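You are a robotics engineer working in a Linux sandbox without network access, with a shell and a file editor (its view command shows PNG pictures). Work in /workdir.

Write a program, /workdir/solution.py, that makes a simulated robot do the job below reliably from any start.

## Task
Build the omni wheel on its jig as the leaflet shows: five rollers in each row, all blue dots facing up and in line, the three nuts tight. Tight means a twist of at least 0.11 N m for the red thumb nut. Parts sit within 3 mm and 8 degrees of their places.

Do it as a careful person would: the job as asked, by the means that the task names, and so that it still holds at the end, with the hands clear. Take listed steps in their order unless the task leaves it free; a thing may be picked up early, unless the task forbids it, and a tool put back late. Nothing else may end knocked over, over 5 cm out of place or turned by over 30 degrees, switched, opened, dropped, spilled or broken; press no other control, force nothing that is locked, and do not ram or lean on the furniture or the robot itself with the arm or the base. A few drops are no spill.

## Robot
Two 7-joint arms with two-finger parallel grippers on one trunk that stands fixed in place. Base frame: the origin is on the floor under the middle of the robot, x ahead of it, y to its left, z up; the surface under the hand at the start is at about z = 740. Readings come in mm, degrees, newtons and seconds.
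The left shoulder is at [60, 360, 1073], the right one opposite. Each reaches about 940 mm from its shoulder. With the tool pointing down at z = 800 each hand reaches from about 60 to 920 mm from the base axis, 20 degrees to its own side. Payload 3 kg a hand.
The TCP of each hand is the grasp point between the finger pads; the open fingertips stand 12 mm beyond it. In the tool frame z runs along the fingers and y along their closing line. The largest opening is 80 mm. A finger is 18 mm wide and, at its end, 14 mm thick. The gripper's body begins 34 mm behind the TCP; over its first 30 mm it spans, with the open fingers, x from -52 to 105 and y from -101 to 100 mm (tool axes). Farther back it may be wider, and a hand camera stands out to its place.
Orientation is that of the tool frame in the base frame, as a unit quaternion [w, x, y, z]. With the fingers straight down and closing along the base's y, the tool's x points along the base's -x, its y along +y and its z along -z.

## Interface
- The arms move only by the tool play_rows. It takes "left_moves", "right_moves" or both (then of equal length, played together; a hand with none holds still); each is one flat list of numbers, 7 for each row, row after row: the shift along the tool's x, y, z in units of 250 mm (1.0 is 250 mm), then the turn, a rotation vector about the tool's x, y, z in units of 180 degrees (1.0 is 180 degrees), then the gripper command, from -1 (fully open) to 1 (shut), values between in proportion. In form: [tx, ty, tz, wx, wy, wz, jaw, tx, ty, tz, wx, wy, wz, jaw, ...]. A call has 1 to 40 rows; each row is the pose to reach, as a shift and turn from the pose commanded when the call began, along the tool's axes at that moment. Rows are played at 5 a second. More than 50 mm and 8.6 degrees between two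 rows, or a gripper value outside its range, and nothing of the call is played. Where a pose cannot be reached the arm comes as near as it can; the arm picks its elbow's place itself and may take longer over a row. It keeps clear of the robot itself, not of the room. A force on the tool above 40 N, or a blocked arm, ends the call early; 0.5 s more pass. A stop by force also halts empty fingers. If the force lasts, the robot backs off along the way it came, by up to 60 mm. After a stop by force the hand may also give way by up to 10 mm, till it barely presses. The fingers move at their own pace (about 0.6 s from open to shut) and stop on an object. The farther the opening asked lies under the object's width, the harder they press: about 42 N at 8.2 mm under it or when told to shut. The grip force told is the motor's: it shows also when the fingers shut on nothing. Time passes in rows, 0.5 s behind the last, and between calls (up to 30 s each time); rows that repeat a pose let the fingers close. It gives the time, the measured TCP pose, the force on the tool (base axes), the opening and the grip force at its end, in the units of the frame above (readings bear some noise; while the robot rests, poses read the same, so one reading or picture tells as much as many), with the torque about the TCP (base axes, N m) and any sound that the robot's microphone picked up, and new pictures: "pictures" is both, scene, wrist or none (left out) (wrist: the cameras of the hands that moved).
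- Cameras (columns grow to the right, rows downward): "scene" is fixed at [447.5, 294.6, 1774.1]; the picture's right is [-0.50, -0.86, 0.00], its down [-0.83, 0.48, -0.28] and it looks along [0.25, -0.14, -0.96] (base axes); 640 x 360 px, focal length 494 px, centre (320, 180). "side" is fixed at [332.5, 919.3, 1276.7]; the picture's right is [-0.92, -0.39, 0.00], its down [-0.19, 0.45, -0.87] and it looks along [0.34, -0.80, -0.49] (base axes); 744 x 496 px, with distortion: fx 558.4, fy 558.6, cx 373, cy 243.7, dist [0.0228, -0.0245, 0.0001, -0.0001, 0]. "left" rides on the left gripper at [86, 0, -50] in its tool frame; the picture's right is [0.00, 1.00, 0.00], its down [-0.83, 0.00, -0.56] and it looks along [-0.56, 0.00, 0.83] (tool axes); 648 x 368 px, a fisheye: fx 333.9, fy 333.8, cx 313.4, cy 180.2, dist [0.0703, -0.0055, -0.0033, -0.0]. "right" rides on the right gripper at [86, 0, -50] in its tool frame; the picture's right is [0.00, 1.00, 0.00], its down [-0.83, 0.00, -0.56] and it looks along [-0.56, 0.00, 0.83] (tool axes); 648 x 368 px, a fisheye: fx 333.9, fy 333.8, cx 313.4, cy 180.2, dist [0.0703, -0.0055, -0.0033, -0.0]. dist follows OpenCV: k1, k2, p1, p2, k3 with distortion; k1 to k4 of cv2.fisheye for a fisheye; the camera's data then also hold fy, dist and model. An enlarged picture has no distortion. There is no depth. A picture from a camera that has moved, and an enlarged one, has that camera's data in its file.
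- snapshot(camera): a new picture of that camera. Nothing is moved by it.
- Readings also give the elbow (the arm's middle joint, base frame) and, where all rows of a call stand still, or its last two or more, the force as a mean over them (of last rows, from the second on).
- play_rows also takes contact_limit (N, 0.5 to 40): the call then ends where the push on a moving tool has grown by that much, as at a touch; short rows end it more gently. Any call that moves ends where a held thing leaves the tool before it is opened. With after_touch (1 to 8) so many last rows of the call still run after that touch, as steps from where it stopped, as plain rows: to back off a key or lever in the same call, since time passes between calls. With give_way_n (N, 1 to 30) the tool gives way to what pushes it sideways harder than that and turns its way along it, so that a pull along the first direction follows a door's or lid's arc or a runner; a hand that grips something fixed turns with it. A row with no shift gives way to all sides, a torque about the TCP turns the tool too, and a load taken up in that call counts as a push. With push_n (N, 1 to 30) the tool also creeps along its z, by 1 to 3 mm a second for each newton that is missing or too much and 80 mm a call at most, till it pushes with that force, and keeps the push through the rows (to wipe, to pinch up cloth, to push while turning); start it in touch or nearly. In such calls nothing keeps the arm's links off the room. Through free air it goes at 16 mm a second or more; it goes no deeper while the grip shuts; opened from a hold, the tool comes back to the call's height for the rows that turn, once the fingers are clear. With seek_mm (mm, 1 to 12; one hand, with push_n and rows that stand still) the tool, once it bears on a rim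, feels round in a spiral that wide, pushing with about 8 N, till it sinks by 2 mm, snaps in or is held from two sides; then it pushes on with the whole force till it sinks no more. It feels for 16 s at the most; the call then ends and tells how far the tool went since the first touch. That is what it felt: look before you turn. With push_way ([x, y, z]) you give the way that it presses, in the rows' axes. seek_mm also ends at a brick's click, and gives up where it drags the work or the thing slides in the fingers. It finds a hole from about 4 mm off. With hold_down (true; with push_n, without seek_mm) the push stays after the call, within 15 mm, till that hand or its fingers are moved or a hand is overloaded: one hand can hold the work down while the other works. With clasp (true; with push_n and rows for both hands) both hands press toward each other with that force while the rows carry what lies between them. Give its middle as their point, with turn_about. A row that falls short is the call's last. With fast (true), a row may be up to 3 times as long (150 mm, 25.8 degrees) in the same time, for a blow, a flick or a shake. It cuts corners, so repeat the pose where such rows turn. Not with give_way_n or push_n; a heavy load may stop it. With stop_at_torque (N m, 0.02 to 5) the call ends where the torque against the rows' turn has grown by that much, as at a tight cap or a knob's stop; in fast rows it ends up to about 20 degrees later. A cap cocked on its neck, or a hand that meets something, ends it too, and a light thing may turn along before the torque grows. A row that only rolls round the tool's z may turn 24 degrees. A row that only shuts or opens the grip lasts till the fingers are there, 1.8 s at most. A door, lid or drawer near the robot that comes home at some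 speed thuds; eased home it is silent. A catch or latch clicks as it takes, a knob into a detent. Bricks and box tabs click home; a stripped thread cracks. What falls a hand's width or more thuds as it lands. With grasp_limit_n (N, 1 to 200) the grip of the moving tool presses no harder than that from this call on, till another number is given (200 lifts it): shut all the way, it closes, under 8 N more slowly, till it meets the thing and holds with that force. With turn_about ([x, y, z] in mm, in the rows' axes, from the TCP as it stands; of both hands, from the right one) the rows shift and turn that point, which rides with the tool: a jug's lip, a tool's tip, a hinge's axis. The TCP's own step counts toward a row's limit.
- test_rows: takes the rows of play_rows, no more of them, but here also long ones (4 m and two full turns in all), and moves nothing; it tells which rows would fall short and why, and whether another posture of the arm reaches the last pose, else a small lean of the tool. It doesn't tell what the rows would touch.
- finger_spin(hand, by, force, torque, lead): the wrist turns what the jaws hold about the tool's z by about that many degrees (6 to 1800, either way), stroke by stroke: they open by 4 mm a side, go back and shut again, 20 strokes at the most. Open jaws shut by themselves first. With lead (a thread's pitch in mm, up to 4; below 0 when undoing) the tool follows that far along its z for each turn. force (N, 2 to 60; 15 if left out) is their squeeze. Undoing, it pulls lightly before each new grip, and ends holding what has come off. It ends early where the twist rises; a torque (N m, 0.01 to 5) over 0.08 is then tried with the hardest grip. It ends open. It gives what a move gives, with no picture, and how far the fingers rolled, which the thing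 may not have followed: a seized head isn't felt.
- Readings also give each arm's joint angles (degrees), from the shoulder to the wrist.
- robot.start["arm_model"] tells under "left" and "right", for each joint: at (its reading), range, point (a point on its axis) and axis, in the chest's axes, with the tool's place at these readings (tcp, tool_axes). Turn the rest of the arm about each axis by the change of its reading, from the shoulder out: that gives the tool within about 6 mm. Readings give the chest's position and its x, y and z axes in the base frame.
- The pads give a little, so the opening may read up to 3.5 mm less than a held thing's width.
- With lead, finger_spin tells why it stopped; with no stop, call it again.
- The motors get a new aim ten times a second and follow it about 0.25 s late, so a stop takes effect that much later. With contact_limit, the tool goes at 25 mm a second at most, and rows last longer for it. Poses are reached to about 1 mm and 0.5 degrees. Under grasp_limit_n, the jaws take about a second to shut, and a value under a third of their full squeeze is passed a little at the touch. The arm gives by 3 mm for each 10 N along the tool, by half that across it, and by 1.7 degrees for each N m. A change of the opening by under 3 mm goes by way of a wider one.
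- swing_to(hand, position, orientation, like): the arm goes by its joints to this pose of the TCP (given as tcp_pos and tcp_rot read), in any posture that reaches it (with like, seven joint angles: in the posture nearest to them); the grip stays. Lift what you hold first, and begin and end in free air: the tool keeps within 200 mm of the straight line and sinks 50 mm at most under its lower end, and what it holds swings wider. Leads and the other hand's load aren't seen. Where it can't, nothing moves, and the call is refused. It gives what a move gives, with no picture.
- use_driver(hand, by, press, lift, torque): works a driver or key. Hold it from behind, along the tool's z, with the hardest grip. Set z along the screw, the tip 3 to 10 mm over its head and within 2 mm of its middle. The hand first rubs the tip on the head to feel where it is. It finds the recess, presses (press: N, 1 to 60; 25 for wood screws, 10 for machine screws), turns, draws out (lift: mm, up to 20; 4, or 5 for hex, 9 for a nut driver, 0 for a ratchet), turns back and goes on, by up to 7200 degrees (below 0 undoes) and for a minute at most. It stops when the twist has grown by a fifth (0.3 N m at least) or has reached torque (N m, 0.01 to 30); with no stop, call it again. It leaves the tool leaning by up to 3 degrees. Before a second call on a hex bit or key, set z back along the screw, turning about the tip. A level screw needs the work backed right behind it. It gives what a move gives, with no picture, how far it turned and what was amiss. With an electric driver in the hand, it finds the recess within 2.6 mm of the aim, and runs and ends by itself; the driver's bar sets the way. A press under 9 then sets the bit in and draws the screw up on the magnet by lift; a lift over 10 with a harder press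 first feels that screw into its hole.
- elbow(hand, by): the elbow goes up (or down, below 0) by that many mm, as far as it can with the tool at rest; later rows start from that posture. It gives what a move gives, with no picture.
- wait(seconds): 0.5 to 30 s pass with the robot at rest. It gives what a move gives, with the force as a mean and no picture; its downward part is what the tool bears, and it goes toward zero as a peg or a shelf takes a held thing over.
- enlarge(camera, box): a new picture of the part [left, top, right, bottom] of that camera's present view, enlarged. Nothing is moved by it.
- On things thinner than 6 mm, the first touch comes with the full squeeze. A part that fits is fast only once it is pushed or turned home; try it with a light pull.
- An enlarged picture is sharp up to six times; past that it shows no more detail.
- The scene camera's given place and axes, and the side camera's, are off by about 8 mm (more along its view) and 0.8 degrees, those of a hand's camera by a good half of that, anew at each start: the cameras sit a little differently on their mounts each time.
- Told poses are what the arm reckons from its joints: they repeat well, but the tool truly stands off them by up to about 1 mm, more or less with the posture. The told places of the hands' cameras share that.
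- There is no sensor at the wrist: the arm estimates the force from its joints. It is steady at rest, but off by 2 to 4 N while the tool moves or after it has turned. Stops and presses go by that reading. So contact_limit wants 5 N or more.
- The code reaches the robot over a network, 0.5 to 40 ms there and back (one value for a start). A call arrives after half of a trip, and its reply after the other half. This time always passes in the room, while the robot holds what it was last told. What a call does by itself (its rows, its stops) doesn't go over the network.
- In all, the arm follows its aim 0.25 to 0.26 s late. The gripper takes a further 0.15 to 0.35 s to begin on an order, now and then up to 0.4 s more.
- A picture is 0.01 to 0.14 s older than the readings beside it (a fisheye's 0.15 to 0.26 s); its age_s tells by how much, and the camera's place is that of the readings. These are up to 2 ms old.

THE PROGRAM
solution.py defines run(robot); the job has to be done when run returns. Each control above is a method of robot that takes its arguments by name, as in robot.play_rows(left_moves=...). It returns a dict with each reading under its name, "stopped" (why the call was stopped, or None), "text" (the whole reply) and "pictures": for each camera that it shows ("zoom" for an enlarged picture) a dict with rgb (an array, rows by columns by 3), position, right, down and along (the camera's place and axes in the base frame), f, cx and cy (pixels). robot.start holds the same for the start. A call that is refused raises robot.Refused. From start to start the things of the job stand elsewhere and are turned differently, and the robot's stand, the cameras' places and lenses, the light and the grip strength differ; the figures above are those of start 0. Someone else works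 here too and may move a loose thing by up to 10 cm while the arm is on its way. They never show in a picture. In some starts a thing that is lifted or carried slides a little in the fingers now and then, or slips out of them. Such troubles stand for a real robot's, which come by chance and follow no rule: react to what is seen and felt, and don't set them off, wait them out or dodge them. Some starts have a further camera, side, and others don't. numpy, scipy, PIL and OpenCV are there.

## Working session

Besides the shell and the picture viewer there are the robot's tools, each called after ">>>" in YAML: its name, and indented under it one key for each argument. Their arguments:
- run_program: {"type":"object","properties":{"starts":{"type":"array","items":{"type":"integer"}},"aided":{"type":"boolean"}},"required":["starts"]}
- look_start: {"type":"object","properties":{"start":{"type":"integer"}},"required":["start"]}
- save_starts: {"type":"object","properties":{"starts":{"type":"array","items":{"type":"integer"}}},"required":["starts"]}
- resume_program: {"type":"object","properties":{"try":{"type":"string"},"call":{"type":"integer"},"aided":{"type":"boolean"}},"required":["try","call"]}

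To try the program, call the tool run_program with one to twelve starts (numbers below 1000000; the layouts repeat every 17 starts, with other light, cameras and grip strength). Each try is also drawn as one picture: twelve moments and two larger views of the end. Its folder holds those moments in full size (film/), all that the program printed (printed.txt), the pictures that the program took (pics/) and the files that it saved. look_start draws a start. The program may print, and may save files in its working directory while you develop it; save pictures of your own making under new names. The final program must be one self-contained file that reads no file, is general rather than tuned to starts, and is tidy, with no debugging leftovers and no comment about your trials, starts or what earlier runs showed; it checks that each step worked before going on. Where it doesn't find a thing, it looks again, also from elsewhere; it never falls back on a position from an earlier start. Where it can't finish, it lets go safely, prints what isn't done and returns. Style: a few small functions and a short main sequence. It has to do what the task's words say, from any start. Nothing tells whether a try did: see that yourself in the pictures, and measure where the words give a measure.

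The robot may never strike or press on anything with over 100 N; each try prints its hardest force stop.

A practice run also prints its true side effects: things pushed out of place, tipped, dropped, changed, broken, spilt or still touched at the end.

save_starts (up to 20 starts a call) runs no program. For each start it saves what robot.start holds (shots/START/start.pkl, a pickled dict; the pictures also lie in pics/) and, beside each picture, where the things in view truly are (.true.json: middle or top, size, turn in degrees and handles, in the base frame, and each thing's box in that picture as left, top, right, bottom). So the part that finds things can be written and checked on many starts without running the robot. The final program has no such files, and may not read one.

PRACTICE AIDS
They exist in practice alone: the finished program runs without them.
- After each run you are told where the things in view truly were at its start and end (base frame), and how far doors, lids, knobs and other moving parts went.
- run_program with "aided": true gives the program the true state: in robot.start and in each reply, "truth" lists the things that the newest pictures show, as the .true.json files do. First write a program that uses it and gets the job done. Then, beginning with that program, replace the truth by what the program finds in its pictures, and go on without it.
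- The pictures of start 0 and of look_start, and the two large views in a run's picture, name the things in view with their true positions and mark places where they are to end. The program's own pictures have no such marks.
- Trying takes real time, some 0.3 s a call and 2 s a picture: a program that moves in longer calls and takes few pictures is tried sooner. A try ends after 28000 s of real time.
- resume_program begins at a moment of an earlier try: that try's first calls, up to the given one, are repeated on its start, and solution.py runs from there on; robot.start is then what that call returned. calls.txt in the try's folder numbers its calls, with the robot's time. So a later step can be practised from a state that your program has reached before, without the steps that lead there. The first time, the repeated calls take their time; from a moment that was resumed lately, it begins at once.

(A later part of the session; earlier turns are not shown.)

```bash
cd /workdir/dev && wc -l *.py && cat p1_vision.py
```

```text
    49 dbg.py
    24 e1.py
    33 e2.py
    27 e3.py
     9 e4.py
    56 g1.py
    37 g2.py
    36 g3.py
    29 g4.py
    32 g5.py
    25 g6.py
    25 g7.py
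    78 lib0.py
    32 load.py
     7 mont.py
   457 old_p1.py
    94 old_p2.py
   455 p1_vision.py
   171 p2_hand.py
   177 p3_plan.py
   303 p4_task.py
     5 show.py
     5 stop_nuts.py
    46 t_plan.py
    17 t_survey.py
    14 t_why.py
    19 util.py
    47 vis0.py
    33 x1.py
    60 x2.py
    36 x_common.py
  2438 total
"""Builds the omni wheel on its jig: rollers, middle plate, rollers, side plate, nuts.

Lengths are in mm and angles in degrees; a pose is a 4 x 4 matrix in the base frame.
"""
from dataclasses import dataclass
from itertools import product

import cv2
import numpy as np
from numpy.linalg import inv, norm
from scipy import ndimage
from scipy.optimize import least_squares
from scipy.spatial.transform import Rotation

# ---------------------------------------------------------------- the kit's measures

TABLE_Z = 740.0
BOARD = 170.0, 340.0, 8.0   # half depth, half width and thickness of the board round the jig
JIG = 30.6                  # the hub's top face over the board
RIM = 60.35                 # radius of the hub and the plates
CORE = 30.1                 # from the wheel's axis to the back of a roller's pocket
POCKET = 17.65              # half the width of a pocket
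AXLE = 51.0                 # from the wheel's axis to a roller's axle
AXLE_DEPTH = 2.7            # a seated axle lies this far under the plate's top face
STUD_CIRCLE = 21.0
STUD_HEIGHT = 39.4
PITCH = 0.8


# ---------------------------------------------------------------- poses

def shift(x=0.0, y=0.0, z=0.0):
    pose = np.eye(4)
    pose[:3, 3] = x, y, z
    return pose


def turn(x=0.0, y=0.0, z=0.0):
    pose = np.eye(4)
    pose[:3, :3] = cv2.Rodrigues(np.radians([x, y, z]))[0]
    return pose


def down(yaw=0.0, pitch=0.0):
    """Fingers down; at yaw 0 the camera is on the robot's side, and pitch lifts it over the fingers."""
    return turn(z=yaw) @ turn(y=180 + pitch)


def from_numbers(numbers):
    return shift(*numbers[:3]) @ turn(*numbers[3:])


def to_numbers(pose):
    return np.r_[pose[:3, 3], Rotation.from_matrix(pose[:3, :3]).as_rotvec(degrees=True)]


def place(pose):
    return pose[:3, 3]


def apply(pose, points):
    return np.asarray(points) @ pose[:3, :3].T + pose[:3, 3]


def moved_to(pose, point):
    return shift(*(point - place(pose))) @ pose


def heading(vector):
    return np.degrees(np.arctan2(vector[1], vector[0]))


def angle_between(a, b):
    return np.degrees(np.arccos(np.clip(np.dot(a, b) / norm(a) / norm(b), -1, 1)))


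def apart(a, b):
    """Distance between two poses, seen from above."""
    return norm(a[:2, 3] - b[:2, 3])


def close(a, b, distance, angle):
    way = to_numbers(inv(a) @ b)
    return norm(way[:3]) < distance and norm(way[3:]) < angle


def between(start, end, step):
    """Poses along the straight way from start to end, without the first."""
    way = to_numbers(inv(start) @ end)
    count = int(max(norm(way[:3]) / step, norm(way[3:]) / 8.4)) + 1
    return [start @ from_numbers(way * (i + 1) / count) for i in range(count)]


# ---------------------------------------------------------------- the parts
# Edges are arrays of point pairs: a point on the edge and one just further along it.

def line(a, b, count):
    share = np.linspace(0, 1, count + 2)[1:-1, None, None] + [[0], [0.01]]
    return np.array(a) + share * np.subtract(b, a)


def arc(middle, radius, count, start=0.0, end=360.0):
    angle = np.radians(start + (end - start) * (np.arange(count)[:, None] + [0.5, 0.51]) / count)
    return middle + radius * np.stack([np.cos(angle), np.sin(angle), 0 * angle], -1)


def ring(middle, radius, count):
    return arc(middle, radius, count)[:, 0]


def lathe(profile):
    """Corners of the solid that (radius, height) pairs sweep round z."""
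    return np.vstack([ring([0, 0, z], radius, 48) for radius, z in profile])


def polar(radius, angle):
    return apply(turn(z=angle), [radius, 0, 0])


ORIGIN = np.zeros(3)
STUDS = [polar(STUD_CIRCLE, angle) for angle in (0, 120, 240)]
DOT = polar(21.55, 60)


@dataclass(eq=False)
class Grip:
    pose: np.ndarray            # of the tool, in the part's frame
    width: float
    drawback: float = 0.0       # a part can be fitted only from a grip without one


@dataclass(eq=False)
class Part:
    name: str
    hull: np.ndarray            # corners of its convex hull
    rests: list                 # for each side that it can lie on, its attitudes there
    slack: list                 # how freely it may shift along and turn round its axes, for a fit
    twins: list                 # turns that leave it looking the same
    grips: list
    edges: np.ndarray = None    # of a plate's top face; round parts are known by their silhouette
    first_pocket: float = 0.0
    thickness: float = 0.0


@dataclass(eq=False)
class Thing:
    part: Part
    pose: np.ndarray


def plate_edges(first_pocket, slots, holes):
    pocket = [line([CORE, -POCKET, 0], [CORE, POCKET, 0], 12), arc(ORIGIN, RIM, 14, 18, 54)]
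    for side in (-1, 1):
        wall, end, near, far = side * POCKET, side * 24.75, AXLE - 2.25, AXLE + 2.25
        pocket.append(line([CORE, wall, 0], [near if slots else 58, wall, 0], 8))
        if slots:
            pocket += [line([near, wall, 0], [near, end, 0], 3), line([far, wall, 0], [far, end, 0], 3),
                       line([near, end, 0], [far, end, 0], 2)]
    edges = [apply(turn(z=first_pocket + 72 * i), np.vstack(pocket)) for i in range(5)]
    return np.vstack(edges + [arc(middle, radius, int(8 + 2 * radius)) for middle, radius in holes + [(DOT, 4.42)]])


def plate(name, thickness, first_pocket, slots, holes):
    """A plate's frame is on its top face, with x through a stud. It is held in the corners of two pockets."""
    grips = [Grip(turn(z=first_pocket + 72 * i) @ shift(16.8, 0, max(3, 13.8 - thickness)) @ down(yaw), 56)
             for i, yaw in product(range(5), (0, 180))]
    return Part(name, lathe([(RIM, 0), (RIM, -thickness), (40, -thickness), (20, -thickness)]),
                [[turn(z=angle) for angle in range(0, 72, 4)]], [9, 9, 15, 5, 5, 5], [np.eye(4)], grips,
                plate_edges(first_pocket, slots, holes), first_pocket, thickness)


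def roller():
    """A roller's axle is its y axis. It is held by its end faces, over the pins, or else across the barrel."""
    barrel = lathe([(11.4 - s * s / 123, s) for s in np.linspace(-17.05, 17.05, 13)])
    twins = [turn(z=flip) @ turn(y=roll) for flip, roll in product((0, 180), range(-40, 41, 10))]
    across = [Grip(down(90, pitch) @ shift(z=-8.5), 21.5, 1) for pitch in range(-30, 41, 5)]
    return Part("roller", apply(turn(x=90), barrel), [[turn(z=angle) for angle in range(0, 180, 10)]],
                [8, 8, 8, 8, 0.01, 8], twins, [Grip(down() @ shift(z=-15.8), 33)] + across)


def nut():
    """A nut's axis is its z axis. Slanted grips reach under things, the steepest stand a lying nut up."""
    rests = [[np.eye(4)], [turn(z=angle) @ turn(y=90) for angle in range(0, 180, 15)]]
    twins = [turn(y=flip) @ turn(z=angle) for flip, angle in product((0, 180), range(0, 360, 15))]
    slanted = [Grip(shift(aside, 0, abs(pitch) / 6.2 - 4) @ down(0, pitch) @ shift(z=-12), 13, 1 + abs(aside))
               for pitch, aside in product(range(-30, 31, 10), (0, -3, 3, -6, 6))]
    steep = [Grip(down(0, pitch) @ shift(z=-10.5), 13, 1) for pitch in (70, -60)]
    by_faces = Grip(turn(x=90) @ shift(z=-8.5), 10.5, 20)
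    return Part("nut", lathe([(6.55, -5.6), (7.3, -4.85), (7.3, 4.85), (6.55, 5.6)]), rests,
                [8, 8, 8, 4, 4, 0.01], twins, [Grip(down() @ shift(z=-8.5), 13), *steep, *slanted, by_faces])


BORES = [(ORIGIN, 11.9)] + [(stud, 2.75) for stud in STUDS]
HUB = plate("hub", 14.7, 0, True, [(polar(9, 90), 2.25), (polar(9, -90), 2.25)])
MIDDLE = plate("middle plate", 23.5, 36, True, BORES)
SIDE = plate("side plate", 9.0, 36, False, BORES)
PLATES = HUB, MIDDLE, SIDE
ROLLER, NUT = roller(), nut()


def size(part):
    return norm(part.hull, axis=1).max()


def corners(thing):
    return apply(thing.pose, thing.part.hull)


# ---------------------------------------------------------------- seeing

def camera_pose(picture):
    pose = shift(*picture["position"])
    pose[:3, :3] = Rotation.from_matrix(np.c_[picture["right"], picture["down"], picture["along"]]).as_matrix()
    return pose


def project(lens, camera, points):
    """Pixels at which a camera with that pose sees the points."""
    local = apply(inv(camera), points)
    flat = local[..., :2] / np.maximum(local[..., 2:], 5.0)
    if lens.get("model") == "fisheye":
        radius = np.maximum(norm(flat, axis=-1, keepdims=True), 1e-9)
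        angle = np.arctan(radius)
        flat = flat / radius * angle * np.polyval([*lens["dist"][::-1], 1], angle ** 2)
    return flat * [lens["f"], lens.get("fy", lens["f"])] + [lens["cx"] - 0.5, lens["cy"] - 0.5]


def sample(image, pixels):
    grid = np.clip(pixels, -9, 9999).astype(np.float32).reshape(len(pixels), -1, 2)
    return cv2.remap(image, grid, None, cv2.INTER_LINEAR).reshape(pixels.shape[:-1] + image.shape[2:])


class View:
    """A hand camera's picture, with the camera's pose."""

    def __init__(self, picture, camera):
        self.picture, self.camera = picture, camera
        self.rgb = cv2.GaussianBlur(picture["rgb"].astype(np.float32), (0, 0), 1.0)
        self.tone = 16 * np.sqrt(self.rgb)
        self.clear = np.pad(np.ones(np.subtract(self.rgb.shape[:2], 6), np.float32), 3)

    def project(self, points):
        return project(self.picture, self.camera, points)

    def behind(self, bodies):
        """The same view, without what these convex bodies hide."""
        view = View(self.picture, self.camera)
        view.clear = self.clear.copy()
        for points in bodies:
            cv2.fillConvexPoly(view.clear, cv2.convexHull(self.project(points).round().astype(np.int32)), 0)
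        return view

    def sees(self, points):
        return sample(self.clear, self.project(points)) > 0.99

    def colours(self, points):
        return sample(self.rgb, self.project(points))

    def slant(self, points):
        """Tangent of the angle between the line of sight and the vertical."""
        ray = points - place(self.camera)
        return norm(ray[..., :2], axis=-1) / np.abs(ray[..., 2])

    def pixel_size(self, point):
        return norm(point - place(self.camera)) / self.picture["f"]

    def at_height(self, points, z):
        """Where the lines of sight through the points reach that height."""
        eye = place(self.camera)
        return eye + (points - eye) * (z - eye[2]) / (points[..., 2:] - eye[2])

    def middle(self, z):
        return self.at_height(apply(self.camera, [0, 0, 100]), z)


def level_grid(middle, half, step):
    offsets = np.arange(-round(half / step), round(half / step) + 1) * step
    return middle + np.stack(np.meshgrid(offsets, offsets, [0.0], indexing="ij"), -1)[:, :, 0]


def outline(view, part, pose):
    """The part's edges as they show in this view, in the part's frame."""
    if part in PLATES:
        return part.edges
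    pixels = view.project(apply(pose, part.hull))
    order = cv2.convexHull(pixels.astype(np.float32), returnPoints=False)[:, 0]
    order = np.r_[order, order[0]]
    way = np.r_[0, np.cumsum(norm(np.diff(pixels[order], axis=0), axis=1))]
    stops = (np.arange(80)[:, None] + [0.0, 0.05]) * way[-1] / 80
    return np.stack([np.interp(stops, way, column) for column in part.hull[order].T], -1)


def find_edges(view, edges, reach):
    """For each edge: the nearest real edge within reach pixels, its normal, and whether there is one."""
    pixels, further = np.moveaxis(view.project(edges), 1, 0)
    along = (further - pixels) / (norm(further - pixels, axis=1, keepdims=True) + 1e-12)
    normal = along[:, ::-1] * [-1, 1]
    steps = np.arange(-reach - 1, reach + 1.01, 0.5)
    across = pixels[:, None] + steps[:, None] * normal[:, None]
    profile = sum(sample(view.tone, across + k * along[:, None]) for k in (-1.5, 0, 1.5)) / 3
    slope = 2 * norm(np.gradient(profile, axis=1), axis=2)
    before, here, after = slope[:, :-2], slope[:, 1:-1], slope[:, 2:]
    merit = ((here > before) & (here >= after) & (here > 2.0)) * np.minimum(here, 12)
    merit = merit * np.exp(-(steps[1:-1] / reach) ** 2) * (sample(view.clear, across)[:, 1:-1] > 0.99)
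    best = np.arange(len(edges)), merit.argmax(1)
    bend = np.minimum(before[best] - 2 * here[best] + after[best], -1e-6)
    offset = steps[1:-1][best[1]] + np.clip(0.25 * (before[best] - after[best]) / bend, -0.5, 0.5)
    return pixels + offset[:, None] * normal, normal, (merit[best] > 0) & view.sees(edges[:, 0])


def misfit(view, edges, found):
    pixels, normal, valid = found
    return ((view.project(edges[:, 0]) - pixels) * normal).sum(1)[valid]


def agreement(view, edges):
    """The share of the edges in sight that lie on an edge of the picture."""
    tolerance = max(0.9, 0.25 / view.pixel_size(edges.mean((0, 1))))
    hits = np.abs(misfit(view, edges, find_edges(view, edges, 3 * tolerance))) < tolerance
    return hits.sum() / max(view.sees(edges[:, 0]).sum(), 0.25 * len(edges))


def soften(errors, scale):
    """Residuals whose squares give the Cauchy loss, so that stray edges count little."""
    return np.sign(errors) * np.sqrt(np.log1p((errors / scale) ** 2))


def fit(view, part, pose, slack, reaches=(3.0, 2.0, 1.2, 0.7, 0.5)):
    """Moves the pose, within about slack along and round its own axes, till its outline fits the view."""
    change = np.zeros(6)
    for reach in reaches:
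        now = pose @ from_numbers(change)
        edges, pixels = outline(view, part, now), max(2.0, reach / view.pixel_size(place(now)))
        found = find_edges(view, apply(now, edges), pixels)

        def residuals(numbers):
            errors = misfit(view, apply(pose @ from_numbers(numbers), edges), found)
            return np.r_[soften(errors, pixels / 4), numbers / slack]

        change = least_squares(residuals, change, max_nfev=12).x
    return pose @ from_numbers(change)


def edge_directions(view, grid):
    """Edges on a level grid as complex numbers of twice their angle, at most 1 long."""
    tone = sample(view.tone, view.project(grid))
    slope = np.gradient(tone, axis=0) + 1j * np.gradient(tone, axis=1)
    field = -(slope ** 2).sum(2) / ((np.abs(slope) ** 2).sum(2) + 16)
    return ndimage.gaussian_filter(field * ndimage.binary_erosion(view.sees(grid), iterations=2), 1.0)


def search(view, part, attitudes, middle, radius, count=1):
    """Slides the part level by up to radius round middle; gives the best matches, each at a place of its own."""
    step = max(size(part) / 50, radius / 110, view.pixel_size(middle))
    pad = round(2 * size(part) / step)
    grid = level_grid(middle, radius + pad * step, step)
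    field, scores = edge_directions(view, grid), []
    span = len(field) - 2 * pad
    for attitude in attitudes:
        pose = moved_to(attitude, middle)
        flat = (view.at_height(apply(pose, outline(view, part, pose)), middle[2]) - middle)[..., :2] / step
        weights = np.exp(-2j * np.angle((flat[:, 1] - flat[:, 0]) @ [1, 1j])).astype(np.complex64)
        cells = np.clip(flat[:, 0].round().astype(int) + pad, 0, 2 * pad)
        scores.append(sum(weight * field[i:i + span, j:j + span] for (i, j), weight in zip(cells, weights)).real)
    best, which = np.max(scores, 0), np.argmax(scores, 0)
    peaks = np.argwhere(best == ndimage.maximum_filter(best, pad))
    peaks = peaks[np.argsort(-best[tuple(peaks.T)])[:count]]
    return [moved_to(attitudes[which[i, j]], grid[i + pad, j + pad]) for i, j in peaks]


def hues(rgb):
    """Red against green and blue against green, as logarithms."""
    level = np.log(rgb + 6.0)
    return level[..., 0] - level[..., 1], level[..., 2] - level[..., 1]


def is_red(rgb):
    red, blue = hues(rgb)
    return (red > 0.3) & (red + blue > 0.33) & (red + 3 * blue > 0)


def is_orange(rgb):
    red, blue = hues(rgb)
    return (red > 0.33) & (blue < -0.22)


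def is_black(rgb):
    red, blue = hues(rgb)
    return (np.abs(red) < 0.22) & (np.abs(blue - red) < 0.36) & (rgb.max(-1) < 125)


def likeness(view, part, pose):
    """How well, from 0 to 1, outline and colour show that part there."""
    edges = outline(view, part, pose)
    merit = agreement(view, apply(pose, edges))
    if part in PLATES:
        return merit
    inside = apply(pose, 0.7 * edges[:, 0])
    right = (is_red if part is NUT else is_black)(view.colours(inside))[view.sees(inside)]
    return merit * min(1.0, right.sum() / (0.7 * len(right) + 1))


def dot_contrast(view, pose):
    """How much bluer a plate is at its dot than beside it."""
    inner, outer = (apply(pose, ring(DOT, radius, 16)) for radius in (2.2, 7.0))
    if view.sees(inner).mean() < 0.5:
        return 0.0
    blueness = [-np.median(np.subtract(*hues(view.colours(points)))) for points in (inner, outer)]
    return blueness[0] - blueness[1]


def identify_plate(view, found):
    """Tells which plate has the outline that was found, and turns it by its blue dot."""
    orange = is_orange(view.colours(apply(found.pose, ring(ORIGIN, 27, 32)))).mean() > 0.5
    part = MIDDLE if orange else SIDE if agreement(view, apply(found.pose, arc(*BORES[0], 32))) > 0.55 else HUB
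    turns = [found.pose @ turn(z=found.part.first_pocket - part.first_pocket + 72 * i) for i in range(5)]
    pose = max(turns, key=lambda turned: dot_contrast(view, turned))
    return Thing(part, pose) if dot_contrast(view, pose) > 0.1 else None


def recognise(view, part, near, radius):
    """The thing of that shape lying within radius of a point, if there is one."""
    best, best_pose = 0.0, None
    for rise in (0, 0.04, -0.04, 0.08):
        middle = near + rise * (place(view.camera) - near)
        for attitudes in part.rests:
            pose = fit(view, part, search(view, part, attitudes, middle, radius)[0], part.slack,
                       np.geomspace(1 + size(part) / 12, 0.5, 5))
            merit = likeness(view, part, pose)
            if merit > best:
                best, best_pose = merit, pose
        if best > 0.85:
            break
    if best < 0.62:
        return None
    return identify_plate(view, Thing(part, best_pose)) if part in PLATES else Thing(part, best_pose)


def candidates(view, part, floor):
    """Places in a wide view where such a part seems to lie on a floor of that height."""
    if part in PLATES:
        poses = [fit(view, part, pose, part.slack, (6, 4, 2)) for rise in (30, 8)
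                 for pose in search(view, part, part.rests[0], view.middle(floor + rise), 220, 3)]
        return [place(pose) for pose in poses
                if likeness(view, part, pose) > 0.45 and view.sees(apply(pose, part.edges[:, 0])).mean() > 0.6]
    grid = level_grid(view.middle(floor + 7), 330, 1.5)
    rgb, seen = view.colours(grid), view.sees(grid) & (view.slant(grid) < 1.2)
    if part is NUT:
        mask, width = is_red(rgb), 9
    else:
        light = rgb.max(-1)
        mask, width = (light < 0.68 * ndimage.grey_closing(light, 31)) & is_black(rgb), 13
    share = ndimage.gaussian_filter(1.0 * (mask & seen), width / 3)
    whole = ndimage.minimum_filter(seen, 2 * width)
    return list(grid[(share == ndimage.maximum_filter(share, 2 * width)) & (share > 0.3) & whole])
```

```bash
cd /workdir/dev && cat p2_hand.py p3_plan.py
```

```text
# ---------------------------------------------------------------- the hands

class Setback(Exception):
    """A step that didn't work."""


def finger_hulls(opening):
    """Corners of both pads and both shanks, in the tool's frame."""
    pad = np.array(list(product((-9.5, 9.5), (-0.5, 15), (-5.6, 11.8))))
    shank = np.array([(x, y, z) for x in (-10.5, 10.5) for y, z in ((8, -5), (17, -5), (16, -24), (27, -24))])
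    return [(piece + [0, opening / 2, 0]) * [1, side, 1] for piece in (pad, shank) for side in (-1, 1)]


FINGER = np.array([(x, y, z) for z, thickness in ((12, 14), (8, 15), (3, 16), (-4, 17), (-14, 22), (-24, 27))
                   for x, y in product(np.linspace(-9.5, 9.5, 5), np.linspace(0, thickness, 4))])
BODY = np.array([*product(range(-22, 23, 11), range(-104, 105, 8), [-33]),
                 *product((-30, 30), (-104, 104), [-105]),
                 *((x, y, z) for y in (-18, -6, 6, 18) for x, z in (
                     (-55, -85), (-55, -43), (-44, -43), (-33, -43), (50, -72), (65, -58), (86, -45), (108, -66)))])


def gripper_points(opening):
    """Points all over the fingers and the underside of the gripper and its camera, in the tool's frame."""
    finger = FINGER + [0, opening / 2, 0]
    return np.vstack([finger, finger * [1, -1, 1], BODY])


class Hand:
    """One arm with its gripper and its camera."""

    def __init__(self, robot, name):
        self.robot, self.name, self.reading = robot, name, robot.start
        self.side = 1 if name == "left" else -1
        self.shoulder = np.add(robot.start["chest position"], robot.start["arm_model"][name]["point"][0])
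        self.home = moved_to(down(), self.shoulder + [290, 60 * self.side, -60])
        self.offset = np.eye(4)     # from the arm's own reckoning to the frame that both arms share
        self.mount = np.eye(4)      # how the camera sits off its told pose
        self.lens = robot.start["pictures"][name]
        self.eye = inv(self.pose()) @ camera_pose(self.lens)
        self.aim, self.opening = self.pose(), self.width()
        self.grip = None
        self.load = None            # the held thing, with its pose in the tool's frame

    def pose(self):
        pose = shift(*self.reading[f"{self.name}_tcp_pos"])
        pose[:3, :3] = Rotation.from_quat(np.roll(self.reading[f"{self.name}_tcp_rot"], -1)).as_matrix()
        return self.offset @ pose

    def width(self):
        return float(np.clip(self.reading[f"{self.name}_gripper_width"], 0, 80))

    def holds(self):
        return self.load is not None and abs(self.width() - self.grip.width) < 3

    def bearing(self, point):
        return heading(point - self.shoulder)

    def twist(self, pose):
        """How far the wrist is rolled from where the camera faces away from the shoulder."""
        lowest = 45 * self.side - 180
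        return (heading(pose[:3, 1]) - 90 - self.bearing(place(pose)) - lowest) % 360 + lowest

    def posture(self, pose):
        """Distance from the shoulder to the wrist, and the angle between the forearm and the tool."""
        x, y, z = (self.shoulder - place(pose)) @ pose[:3, :3]
        across, along = np.hypot(x, y) - 88, -z - 207
        stretch = np.hypot(across, along)
        forearm = np.arccos(min(1, (stretch ** 2 + 393 ** 2 - 327 ** 2) / (2 * 393 * stretch)))
        return stretch, np.degrees(np.arctan2(across, along) - forearm) - 12

    def effort(self, pose):
        """How awkward a pose is for this arm; infinite where it can't take it."""
        lean, twist = angle_between(pose[:3, 2], [0, 0, -1]), self.side * self.twist(pose)
        stretch, bend = self.posture(pose)
        if lean > 42 or stretch > 712 or bend < -18 or not -100 < twist < 195:
            return np.inf
        return lean / 8 + abs(twist) / 100 + stretch / 200 + max(0, stretch - 690, 10 - bend) / 10

    def within_reach(self, pose, limit=700):
        """The pose, drawn toward the shoulder as far as it needs to be."""
        excess = max(0, self.posture(pose)[0] - limit)
        return shift(*polar(-excess, self.bearing(place(pose)))) @ pose

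    def viewpoint(self, point, distance, twist=0, pitch=15):
        """A pose from which the camera looks at the point."""
        attitude = down(self.bearing(point) + twist, pitch)
        return self.within_reach(shift(*point) @ attitude @ shift(*-apply(self.eye, [0, 0, distance])))

    def play(self, poses, **options):
        """Moves through the poses, and tells whether the hand got to the last."""
        for first in range(0, len(poses), 40):
            batch = poses[first:first + 40]
            rows = [[*to_numbers(inv(self.aim) @ pose) / np.repeat([250, 180], 3), 1 - self.opening / 40]
                    for pose in batch]
            self.reading = self.robot.play_rows(**{f"{self.name}_moves": np.ravel(rows).tolist()}, **options)
            if self.reading["stopped"] or not close(batch[-1], self.pose(), 4, 2):
                self.aim = self.pose()
                return False
            self.aim = batch[-1]
        return True

    def move(self, pose, step=30.0, **options):
        return self.play(between(self.aim, pose, step) + [pose], **options)

    def set_fingers(self, opening, **options):
        self.opening = opening
        self.play([self.aim] * 3, **options)

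    def settle(self, pose, tolerance):
        """Brings the measured pose, and not just the commanded one, to that pose."""
        for _ in range(5):
            if close(self.pose(), pose, tolerance, 2 * tolerance):
                break
            self.move(self.aim @ from_numbers(0.7 * to_numbers(inv(self.pose()) @ pose)))

    def view(self, picture):
        view = View(picture, self.offset @ camera_pose(picture) @ self.mount)
        return view.behind(apply(self.pose(), hull) for hull in finger_hulls(self.width()))

    def look_round(self):
        return self.view(self.robot.snapshot(camera=self.name)["pictures"][self.name])

    def look_at(self, point, radius):
        """An enlarged picture of what lies within radius of a point."""
        camera = self.pose() @ self.eye @ self.mount
        pixels = project(self.lens, camera, apply(moved_to(camera, point), ring(ORIGIN, radius, 12)))
        limit = np.array(self.lens["rgb"].shape[1::-1])
        low = np.clip(pixels.min(0), 0, limit - 60)
        box = np.r_[low, np.clip(pixels.max(0), low + 60, limit)].astype(int).tolist()
        return self.view(self.robot.enlarge(camera=self.name, box=box)["pictures"]["zoom"])


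def find_hub(hands):
    """The hub's rough pose, and the hand that now stands over it."""
    for (x, y), hand in product(((690, 20), (690, 280), (500, 100), (500, 350)), hands):
        point = np.array([x, y * hand.side, TABLE_Z])
        hand.move(hand.viewpoint(point, 340, -hand.bearing(point)), 45)
        for near in candidates(hand.look_round(), SIDE, TABLE_Z):
            thing = recognise(hand.look_at(near, 85), SIDE, near, 12)
            if thing and thing.part is HUB:
                return hand, thing.pose
        hand.move(hand.home, 45)
    raise Setback("the hub isn't to be seen")


def calibrate(hand, hub):
    """Learns from the hub, seen from many sides, how the camera sits; gives the hub's pose as this arm has it."""
    hub = shift(*hub[:2, 3], TABLE_Z + BOARD[2] + JIG) @ turn(z=heading(hub[:3, 0]))
    sights = []
    for twist, pitch, aside in ((-95, 25, 0), (-70, -10, -70), (0, 0, -80), (0, 0, 80), (70, -10, 70), (95, 25, 0)):
        pose = hand.viewpoint(place(hub), 220, -hand.side * twist, pitch) @ shift(y=-hand.side * aside)
        hand.play(between(hand.aim, pose, 45) + [pose] * 4)
        view = hand.look_at(place(hub), 90)
        thing = recognise(view, HUB, place(hub), 25)
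        if thing and close(thing.pose, hub, 30, 10):
            sights.append((view, view.camera, find_edges(view, apply(thing.pose, HUB.edges), 3)))
    if len(sights) < 4:
        raise Setback("the hub isn't seen well enough")

    def residuals(numbers):
        errors = [30 * numbers[9:11]]
        for view, told, found in sights:
            view.camera = told @ from_numbers(numbers[:6])
            errors.append(misfit(view, apply(hub @ from_numbers(numbers[6:]), HUB.edges), found))
        return np.concatenate(errors)

    numbers = least_squares(residuals, np.zeros(12), loss="soft_l1").x
    hand.mount = from_numbers(numbers[:6])
    return hub @ shift(*numbers[6:9]) @ turn(z=numbers[11])


# ---------------------------------------------------------------- planning

@dataclass(eq=False)
class Seat:
    part: Part
    pose: np.ndarray            # in the hub's frame
    hover: float                # the part is lined up this far over its seat,
    drop: float                 # and lowered to this height
    filled: bool = False


def wheel_steps():
    """The leaflet's steps, each with the seats that it fills."""
    def row(z, first):
        return [Seat(ROLLER, turn(z=first + 72 * i) @ shift(AXLE, 0, z - AXLE_DEPTH), 19, 0.8) for i in range(5)]

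    top = MIDDLE.thickness + SIDE.thickness
    return {"lower rollers": row(0, HUB.first_pocket),
            "middle plate": [Seat(MIDDLE, shift(z=MIDDLE.thickness), STUD_HEIGHT + 7, 0.8)],
            "upper rollers": row(MIDDLE.thickness, MIDDLE.first_pocket),
            "side plate": [Seat(SIDE, shift(z=top), STUD_HEIGHT - MIDDLE.thickness + 7, 7.2)],
            "nuts": [Seat(NUT, shift(*stud) @ shift(z=top + 5.55), 14, 3) for stud in STUDS]}


def cylinder(points, radius, bottom, top):
    """Distance of the points from an upright cylinder; below 0 inside it."""
    return np.max([norm(points[:, :2], axis=1) - radius, bottom - points[:, 2], points[:, 2] - top], 0)


def distance(thing, points):
    part, local = thing.part, apply(inv(thing.pose), points)
    if part is ROLLER:
        return np.minimum(cylinder(local[:, [0, 2, 1]], 11.2, -17, 17), cylinder(local[:, [0, 2, 1]], 2, -24, 24))
    if part is NUT:
        return cylinder(local, 7.3, -5.6, 5.6)
    radius, angle = norm(local[:, :2], axis=1), np.radians((heading(local.T) - part.first_pocket + 36) % 72 - 36)
    depth = part.thickness / 2 if part is MIDDLE else np.inf
    in_pocket = np.min([radius * np.cos(angle) - CORE, POCKET - radius * np.abs(np.sin(angle)), local[:, 2] + depth], 0)
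    return np.maximum(cylinder(local, RIM, -part.thickness, 0), in_pocket)


class Bench:
    """The hands, and what is known of the things on the table."""

    def __init__(self, hands, hub, seats):
        self.hands, self.hub, self.seats = hands, hub, seats
        self.board = shift(*hub[:2, 3], TABLE_Z) @ turn(z=(heading(hub[:3, 0]) + 90) % 180 - 90)
        self.posts = [(place(hub), 41, -HUB.thickness), (place(hub), STUD_CIRCLE + 3, STUD_HEIGHT)]
        self.loose = []
        self.failed = []            # tool poses at which something was in the way

    def wheel(self):
        return [Thing(HUB, self.hub)] + [Thing(seat.part, self.hub @ seat.pose) for seat in self.seats if seat.filled]

    def missing(self, part):
        """How many such parts are still needed and not found."""
        needed = sum(seat.part is part and not seat.filled for seat in self.seats)
        return max(0, needed - sum(thing.part is part for thing in self.loose))

    def over_floor(self, points):
        """Least distance of the points from the table and the board."""
        x, y, z = apply(inv(self.board), points).T
        return np.minimum(z, np.max([abs(x) - BOARD[0] - 1, abs(y) - BOARD[1] - 1, z - BOARD[2]], 0)).min()

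    def room(self, points, but=None):
        """Least distance of the points from the things, the posts and the leaflet that leans behind the board."""
        x, y, z = apply(inv(self.board), points).T
        gaps = [np.maximum(0.84 * (BOARD[0] + 10 - x) + 0.54 * z, abs(y) - 260)]
        gaps += [cylinder(points - point, radius, -np.inf, top) for point, radius, top in self.posts]
        low, high = points.min(0), points.max(0)
        gaps += [distance(thing, points) for thing in self.loose + self.wheel() if thing is not but
                 and norm(place(thing.pose) - np.clip(place(thing.pose), low, high)) < size(thing.part) + 60]
        return np.min(gaps)

    def risk(self, tool, opening, thing=None):
        """A cost for coming close to other things on the last stretch to that pose."""
        points = np.vstack([apply(tool @ shift(z=-back), gripper_points(opening)) for back in (0, 25)])
        gap = self.room(points, thing)
        if gap < 0.5 or self.over_floor(points) < 0.2:
            return np.inf
        return max(0, 24 / gap - 3) + 12 * sum(close(tool, pose, 8, 12) for pose in self.failed)


def cheapest(options, surcharge):
    """The (cost, ...) option that costs least with its surcharge, which is worked out only where it matters."""
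    least, best = np.inf, None
    for cost, *option in sorted(options, key=lambda option: option[0]):
        if cost >= least:
            break
        cost += surcharge(*option)
        if cost < least:
            least, best = cost, option
    return best


def turning(hand, pose):
    return abs(hand.twist(pose) - hand.twist(hand.aim)) / 100


def ways_to_fit(bench, hand, grip, seats):
    """(cost, seat, twin) for each way in which this hand can fit a part from that grip, fingers straight down."""
    ways = []
    for seat in [] if grip.drawback else seats:
        tools = [(twin, bench.hub @ seat.pose @ twin @ grip.pose) for twin in seat.part.twins if twin[2, 2] > 0.999]
        shared = all(other.posture(tools[0][1])[0] < 700 for other in bench.hands)
        ways += [(hand.effort(tool) + 4 * shared, seat, twin) for twin, tool in tools]
    return [way for way in ways if way[0] < np.inf]


def way_to_pick(bench, thing, seats):
    """The best hand, grip and tool pose for a thing; best of all is one that leads straight to a seat."""
    options = []
    for hand, grip in product(bench.hands, thing.part.grips):
        onward = min([way[0] for way in ways_to_fit(bench, hand, grip, seats)], default=30 + grip.drawback)
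        for twin in thing.part.twins:
            tool = thing.pose @ twin @ grip.pose
            if tool[2, 2] < -0.7:
                cost = max(hand.effort(tool), hand.effort(tool @ shift(z=-55))) + turning(hand, tool)
                options.append((onward + cost, hand, grip, tool))
    return cheapest(options, lambda hand, grip, tool: bench.risk(tool, grip.width + 11, thing))


def way_to_put_down(bench, hand):
    """A tool pose that lays the held thing on the bare table before the board, with room round it for both hands."""
    part, grip = hand.load.part, hand.grip.pose
    pitch = np.degrees(np.arcsin(grip[2, 0]))
    options = []
    for x, y, twist in product((40, 70, 100, 130), range(-200, 201, 25), range(-90, 91, 45)):
        spot = np.array([bench.board[0, 3] - BOARD[0] - size(part) - x, y, TABLE_Z])
        tool = moved_to(down(hand.bearing(spot) + twist, np.clip(pitch, -30, 40)) @ inv(grip), spot) @ grip
        tool = shift(z=TABLE_Z + 0.6 - apply(tool @ inv(grip), part.hull)[:, 2].min()) @ tool
        later = max(other.effort(shift(*spot) @ down(other.bearing(spot))) for other in bench.hands)
        options.append((hand.effort(tool) + turning(hand, tool) + later + x / 50, tool))

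    def crowding(tool):
        gap = bench.room(apply(tool @ inv(grip), part.hull))
        return bench.risk(tool, hand.grip.width + 11) + (max(0, 50 - gap) / 3 if gap > 8 else np.inf)

    return cheapest(options, crowding)


def route(bench, hand, goal, step):
    """Poses from the hand to the goal: low, clear of everything, and with a small load round the wheel."""
    start, load = hand.aim, hand.load
    track = np.linspace(place(start), place(goal), 400) - place(bench.hub)
    if load and load.part not in PLATES and apart(start, goal) > 25:
        track[1:-1, :2] *= np.maximum(1, 85 / norm(track[1:-1, :2], axis=1, keepdims=True))
    way = np.r_[0, np.cumsum(norm(np.diff(track, axis=0), axis=1))]
    twists = [hand.twist(pose) for pose in (start, goal)]
    leans = [to_numbers(inv(down(heading(pose[:3, 1]) - 90)) @ pose)[3:] for pose in (start, goal)]
    swing = twists[1] - twists[0] + hand.bearing(place(goal)) - hand.bearing(place(start))
    count = 2 + int(max(1.1 * way[-1] / step, np.hypot(swing, norm(leans[1] - leans[0])) / 7.5))
    points = np.vstack([gripper_points(max(hand.opening, hand.width()))] + ([corners(load)[::3]] if load else []))
    poses, heights = [], []
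    for share in np.linspace(0, 1, count):
        point = place(bench.hub) + [np.interp(share * way[-1], way, column) for column in track.T]
        lean = leans[0] + share * (leans[1] - leans[0])
        pose = hand.within_reach(shift(*point) @ down(heading(start[:3, 1]) - 90 + share * swing) @ turn(*lean), 712)
        poses.append(pose)
        while bench.room(apply(pose, points)) < 11 or bench.over_floor(apply(pose, points)) < 32:
            pose = shift(z=4) @ pose
        heights.append(pose[2, 3])
    heights = ndimage.maximum_filter1d(heights, 3)
    stops = [start] + [shift(z=z - pose[2, 3]) @ pose for pose, z in zip(poses, heights)] + [goal]
    return [pose for a, b in zip(stops, stops[1:]) for pose in between(a, b, step)] + [goal] * 2


def travel(bench, hand, goal):
    """Takes a hand to the goal, with the other one out of its way."""
    for other in bench.hands:
        if other is not hand and not close(other.aim, other.home, 20, 10):
            other.play(route(bench, other, other.home, 48))
    if not hand.play(route(bench, hand, goal, 28 if hand.load else 48)):
        bench.failed.append(goal @ shift(z=55))
        raise Setback(f"the {hand.name} hand didn't arrive: {hand.reading['stopped'] or 'out of reach'}")
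```

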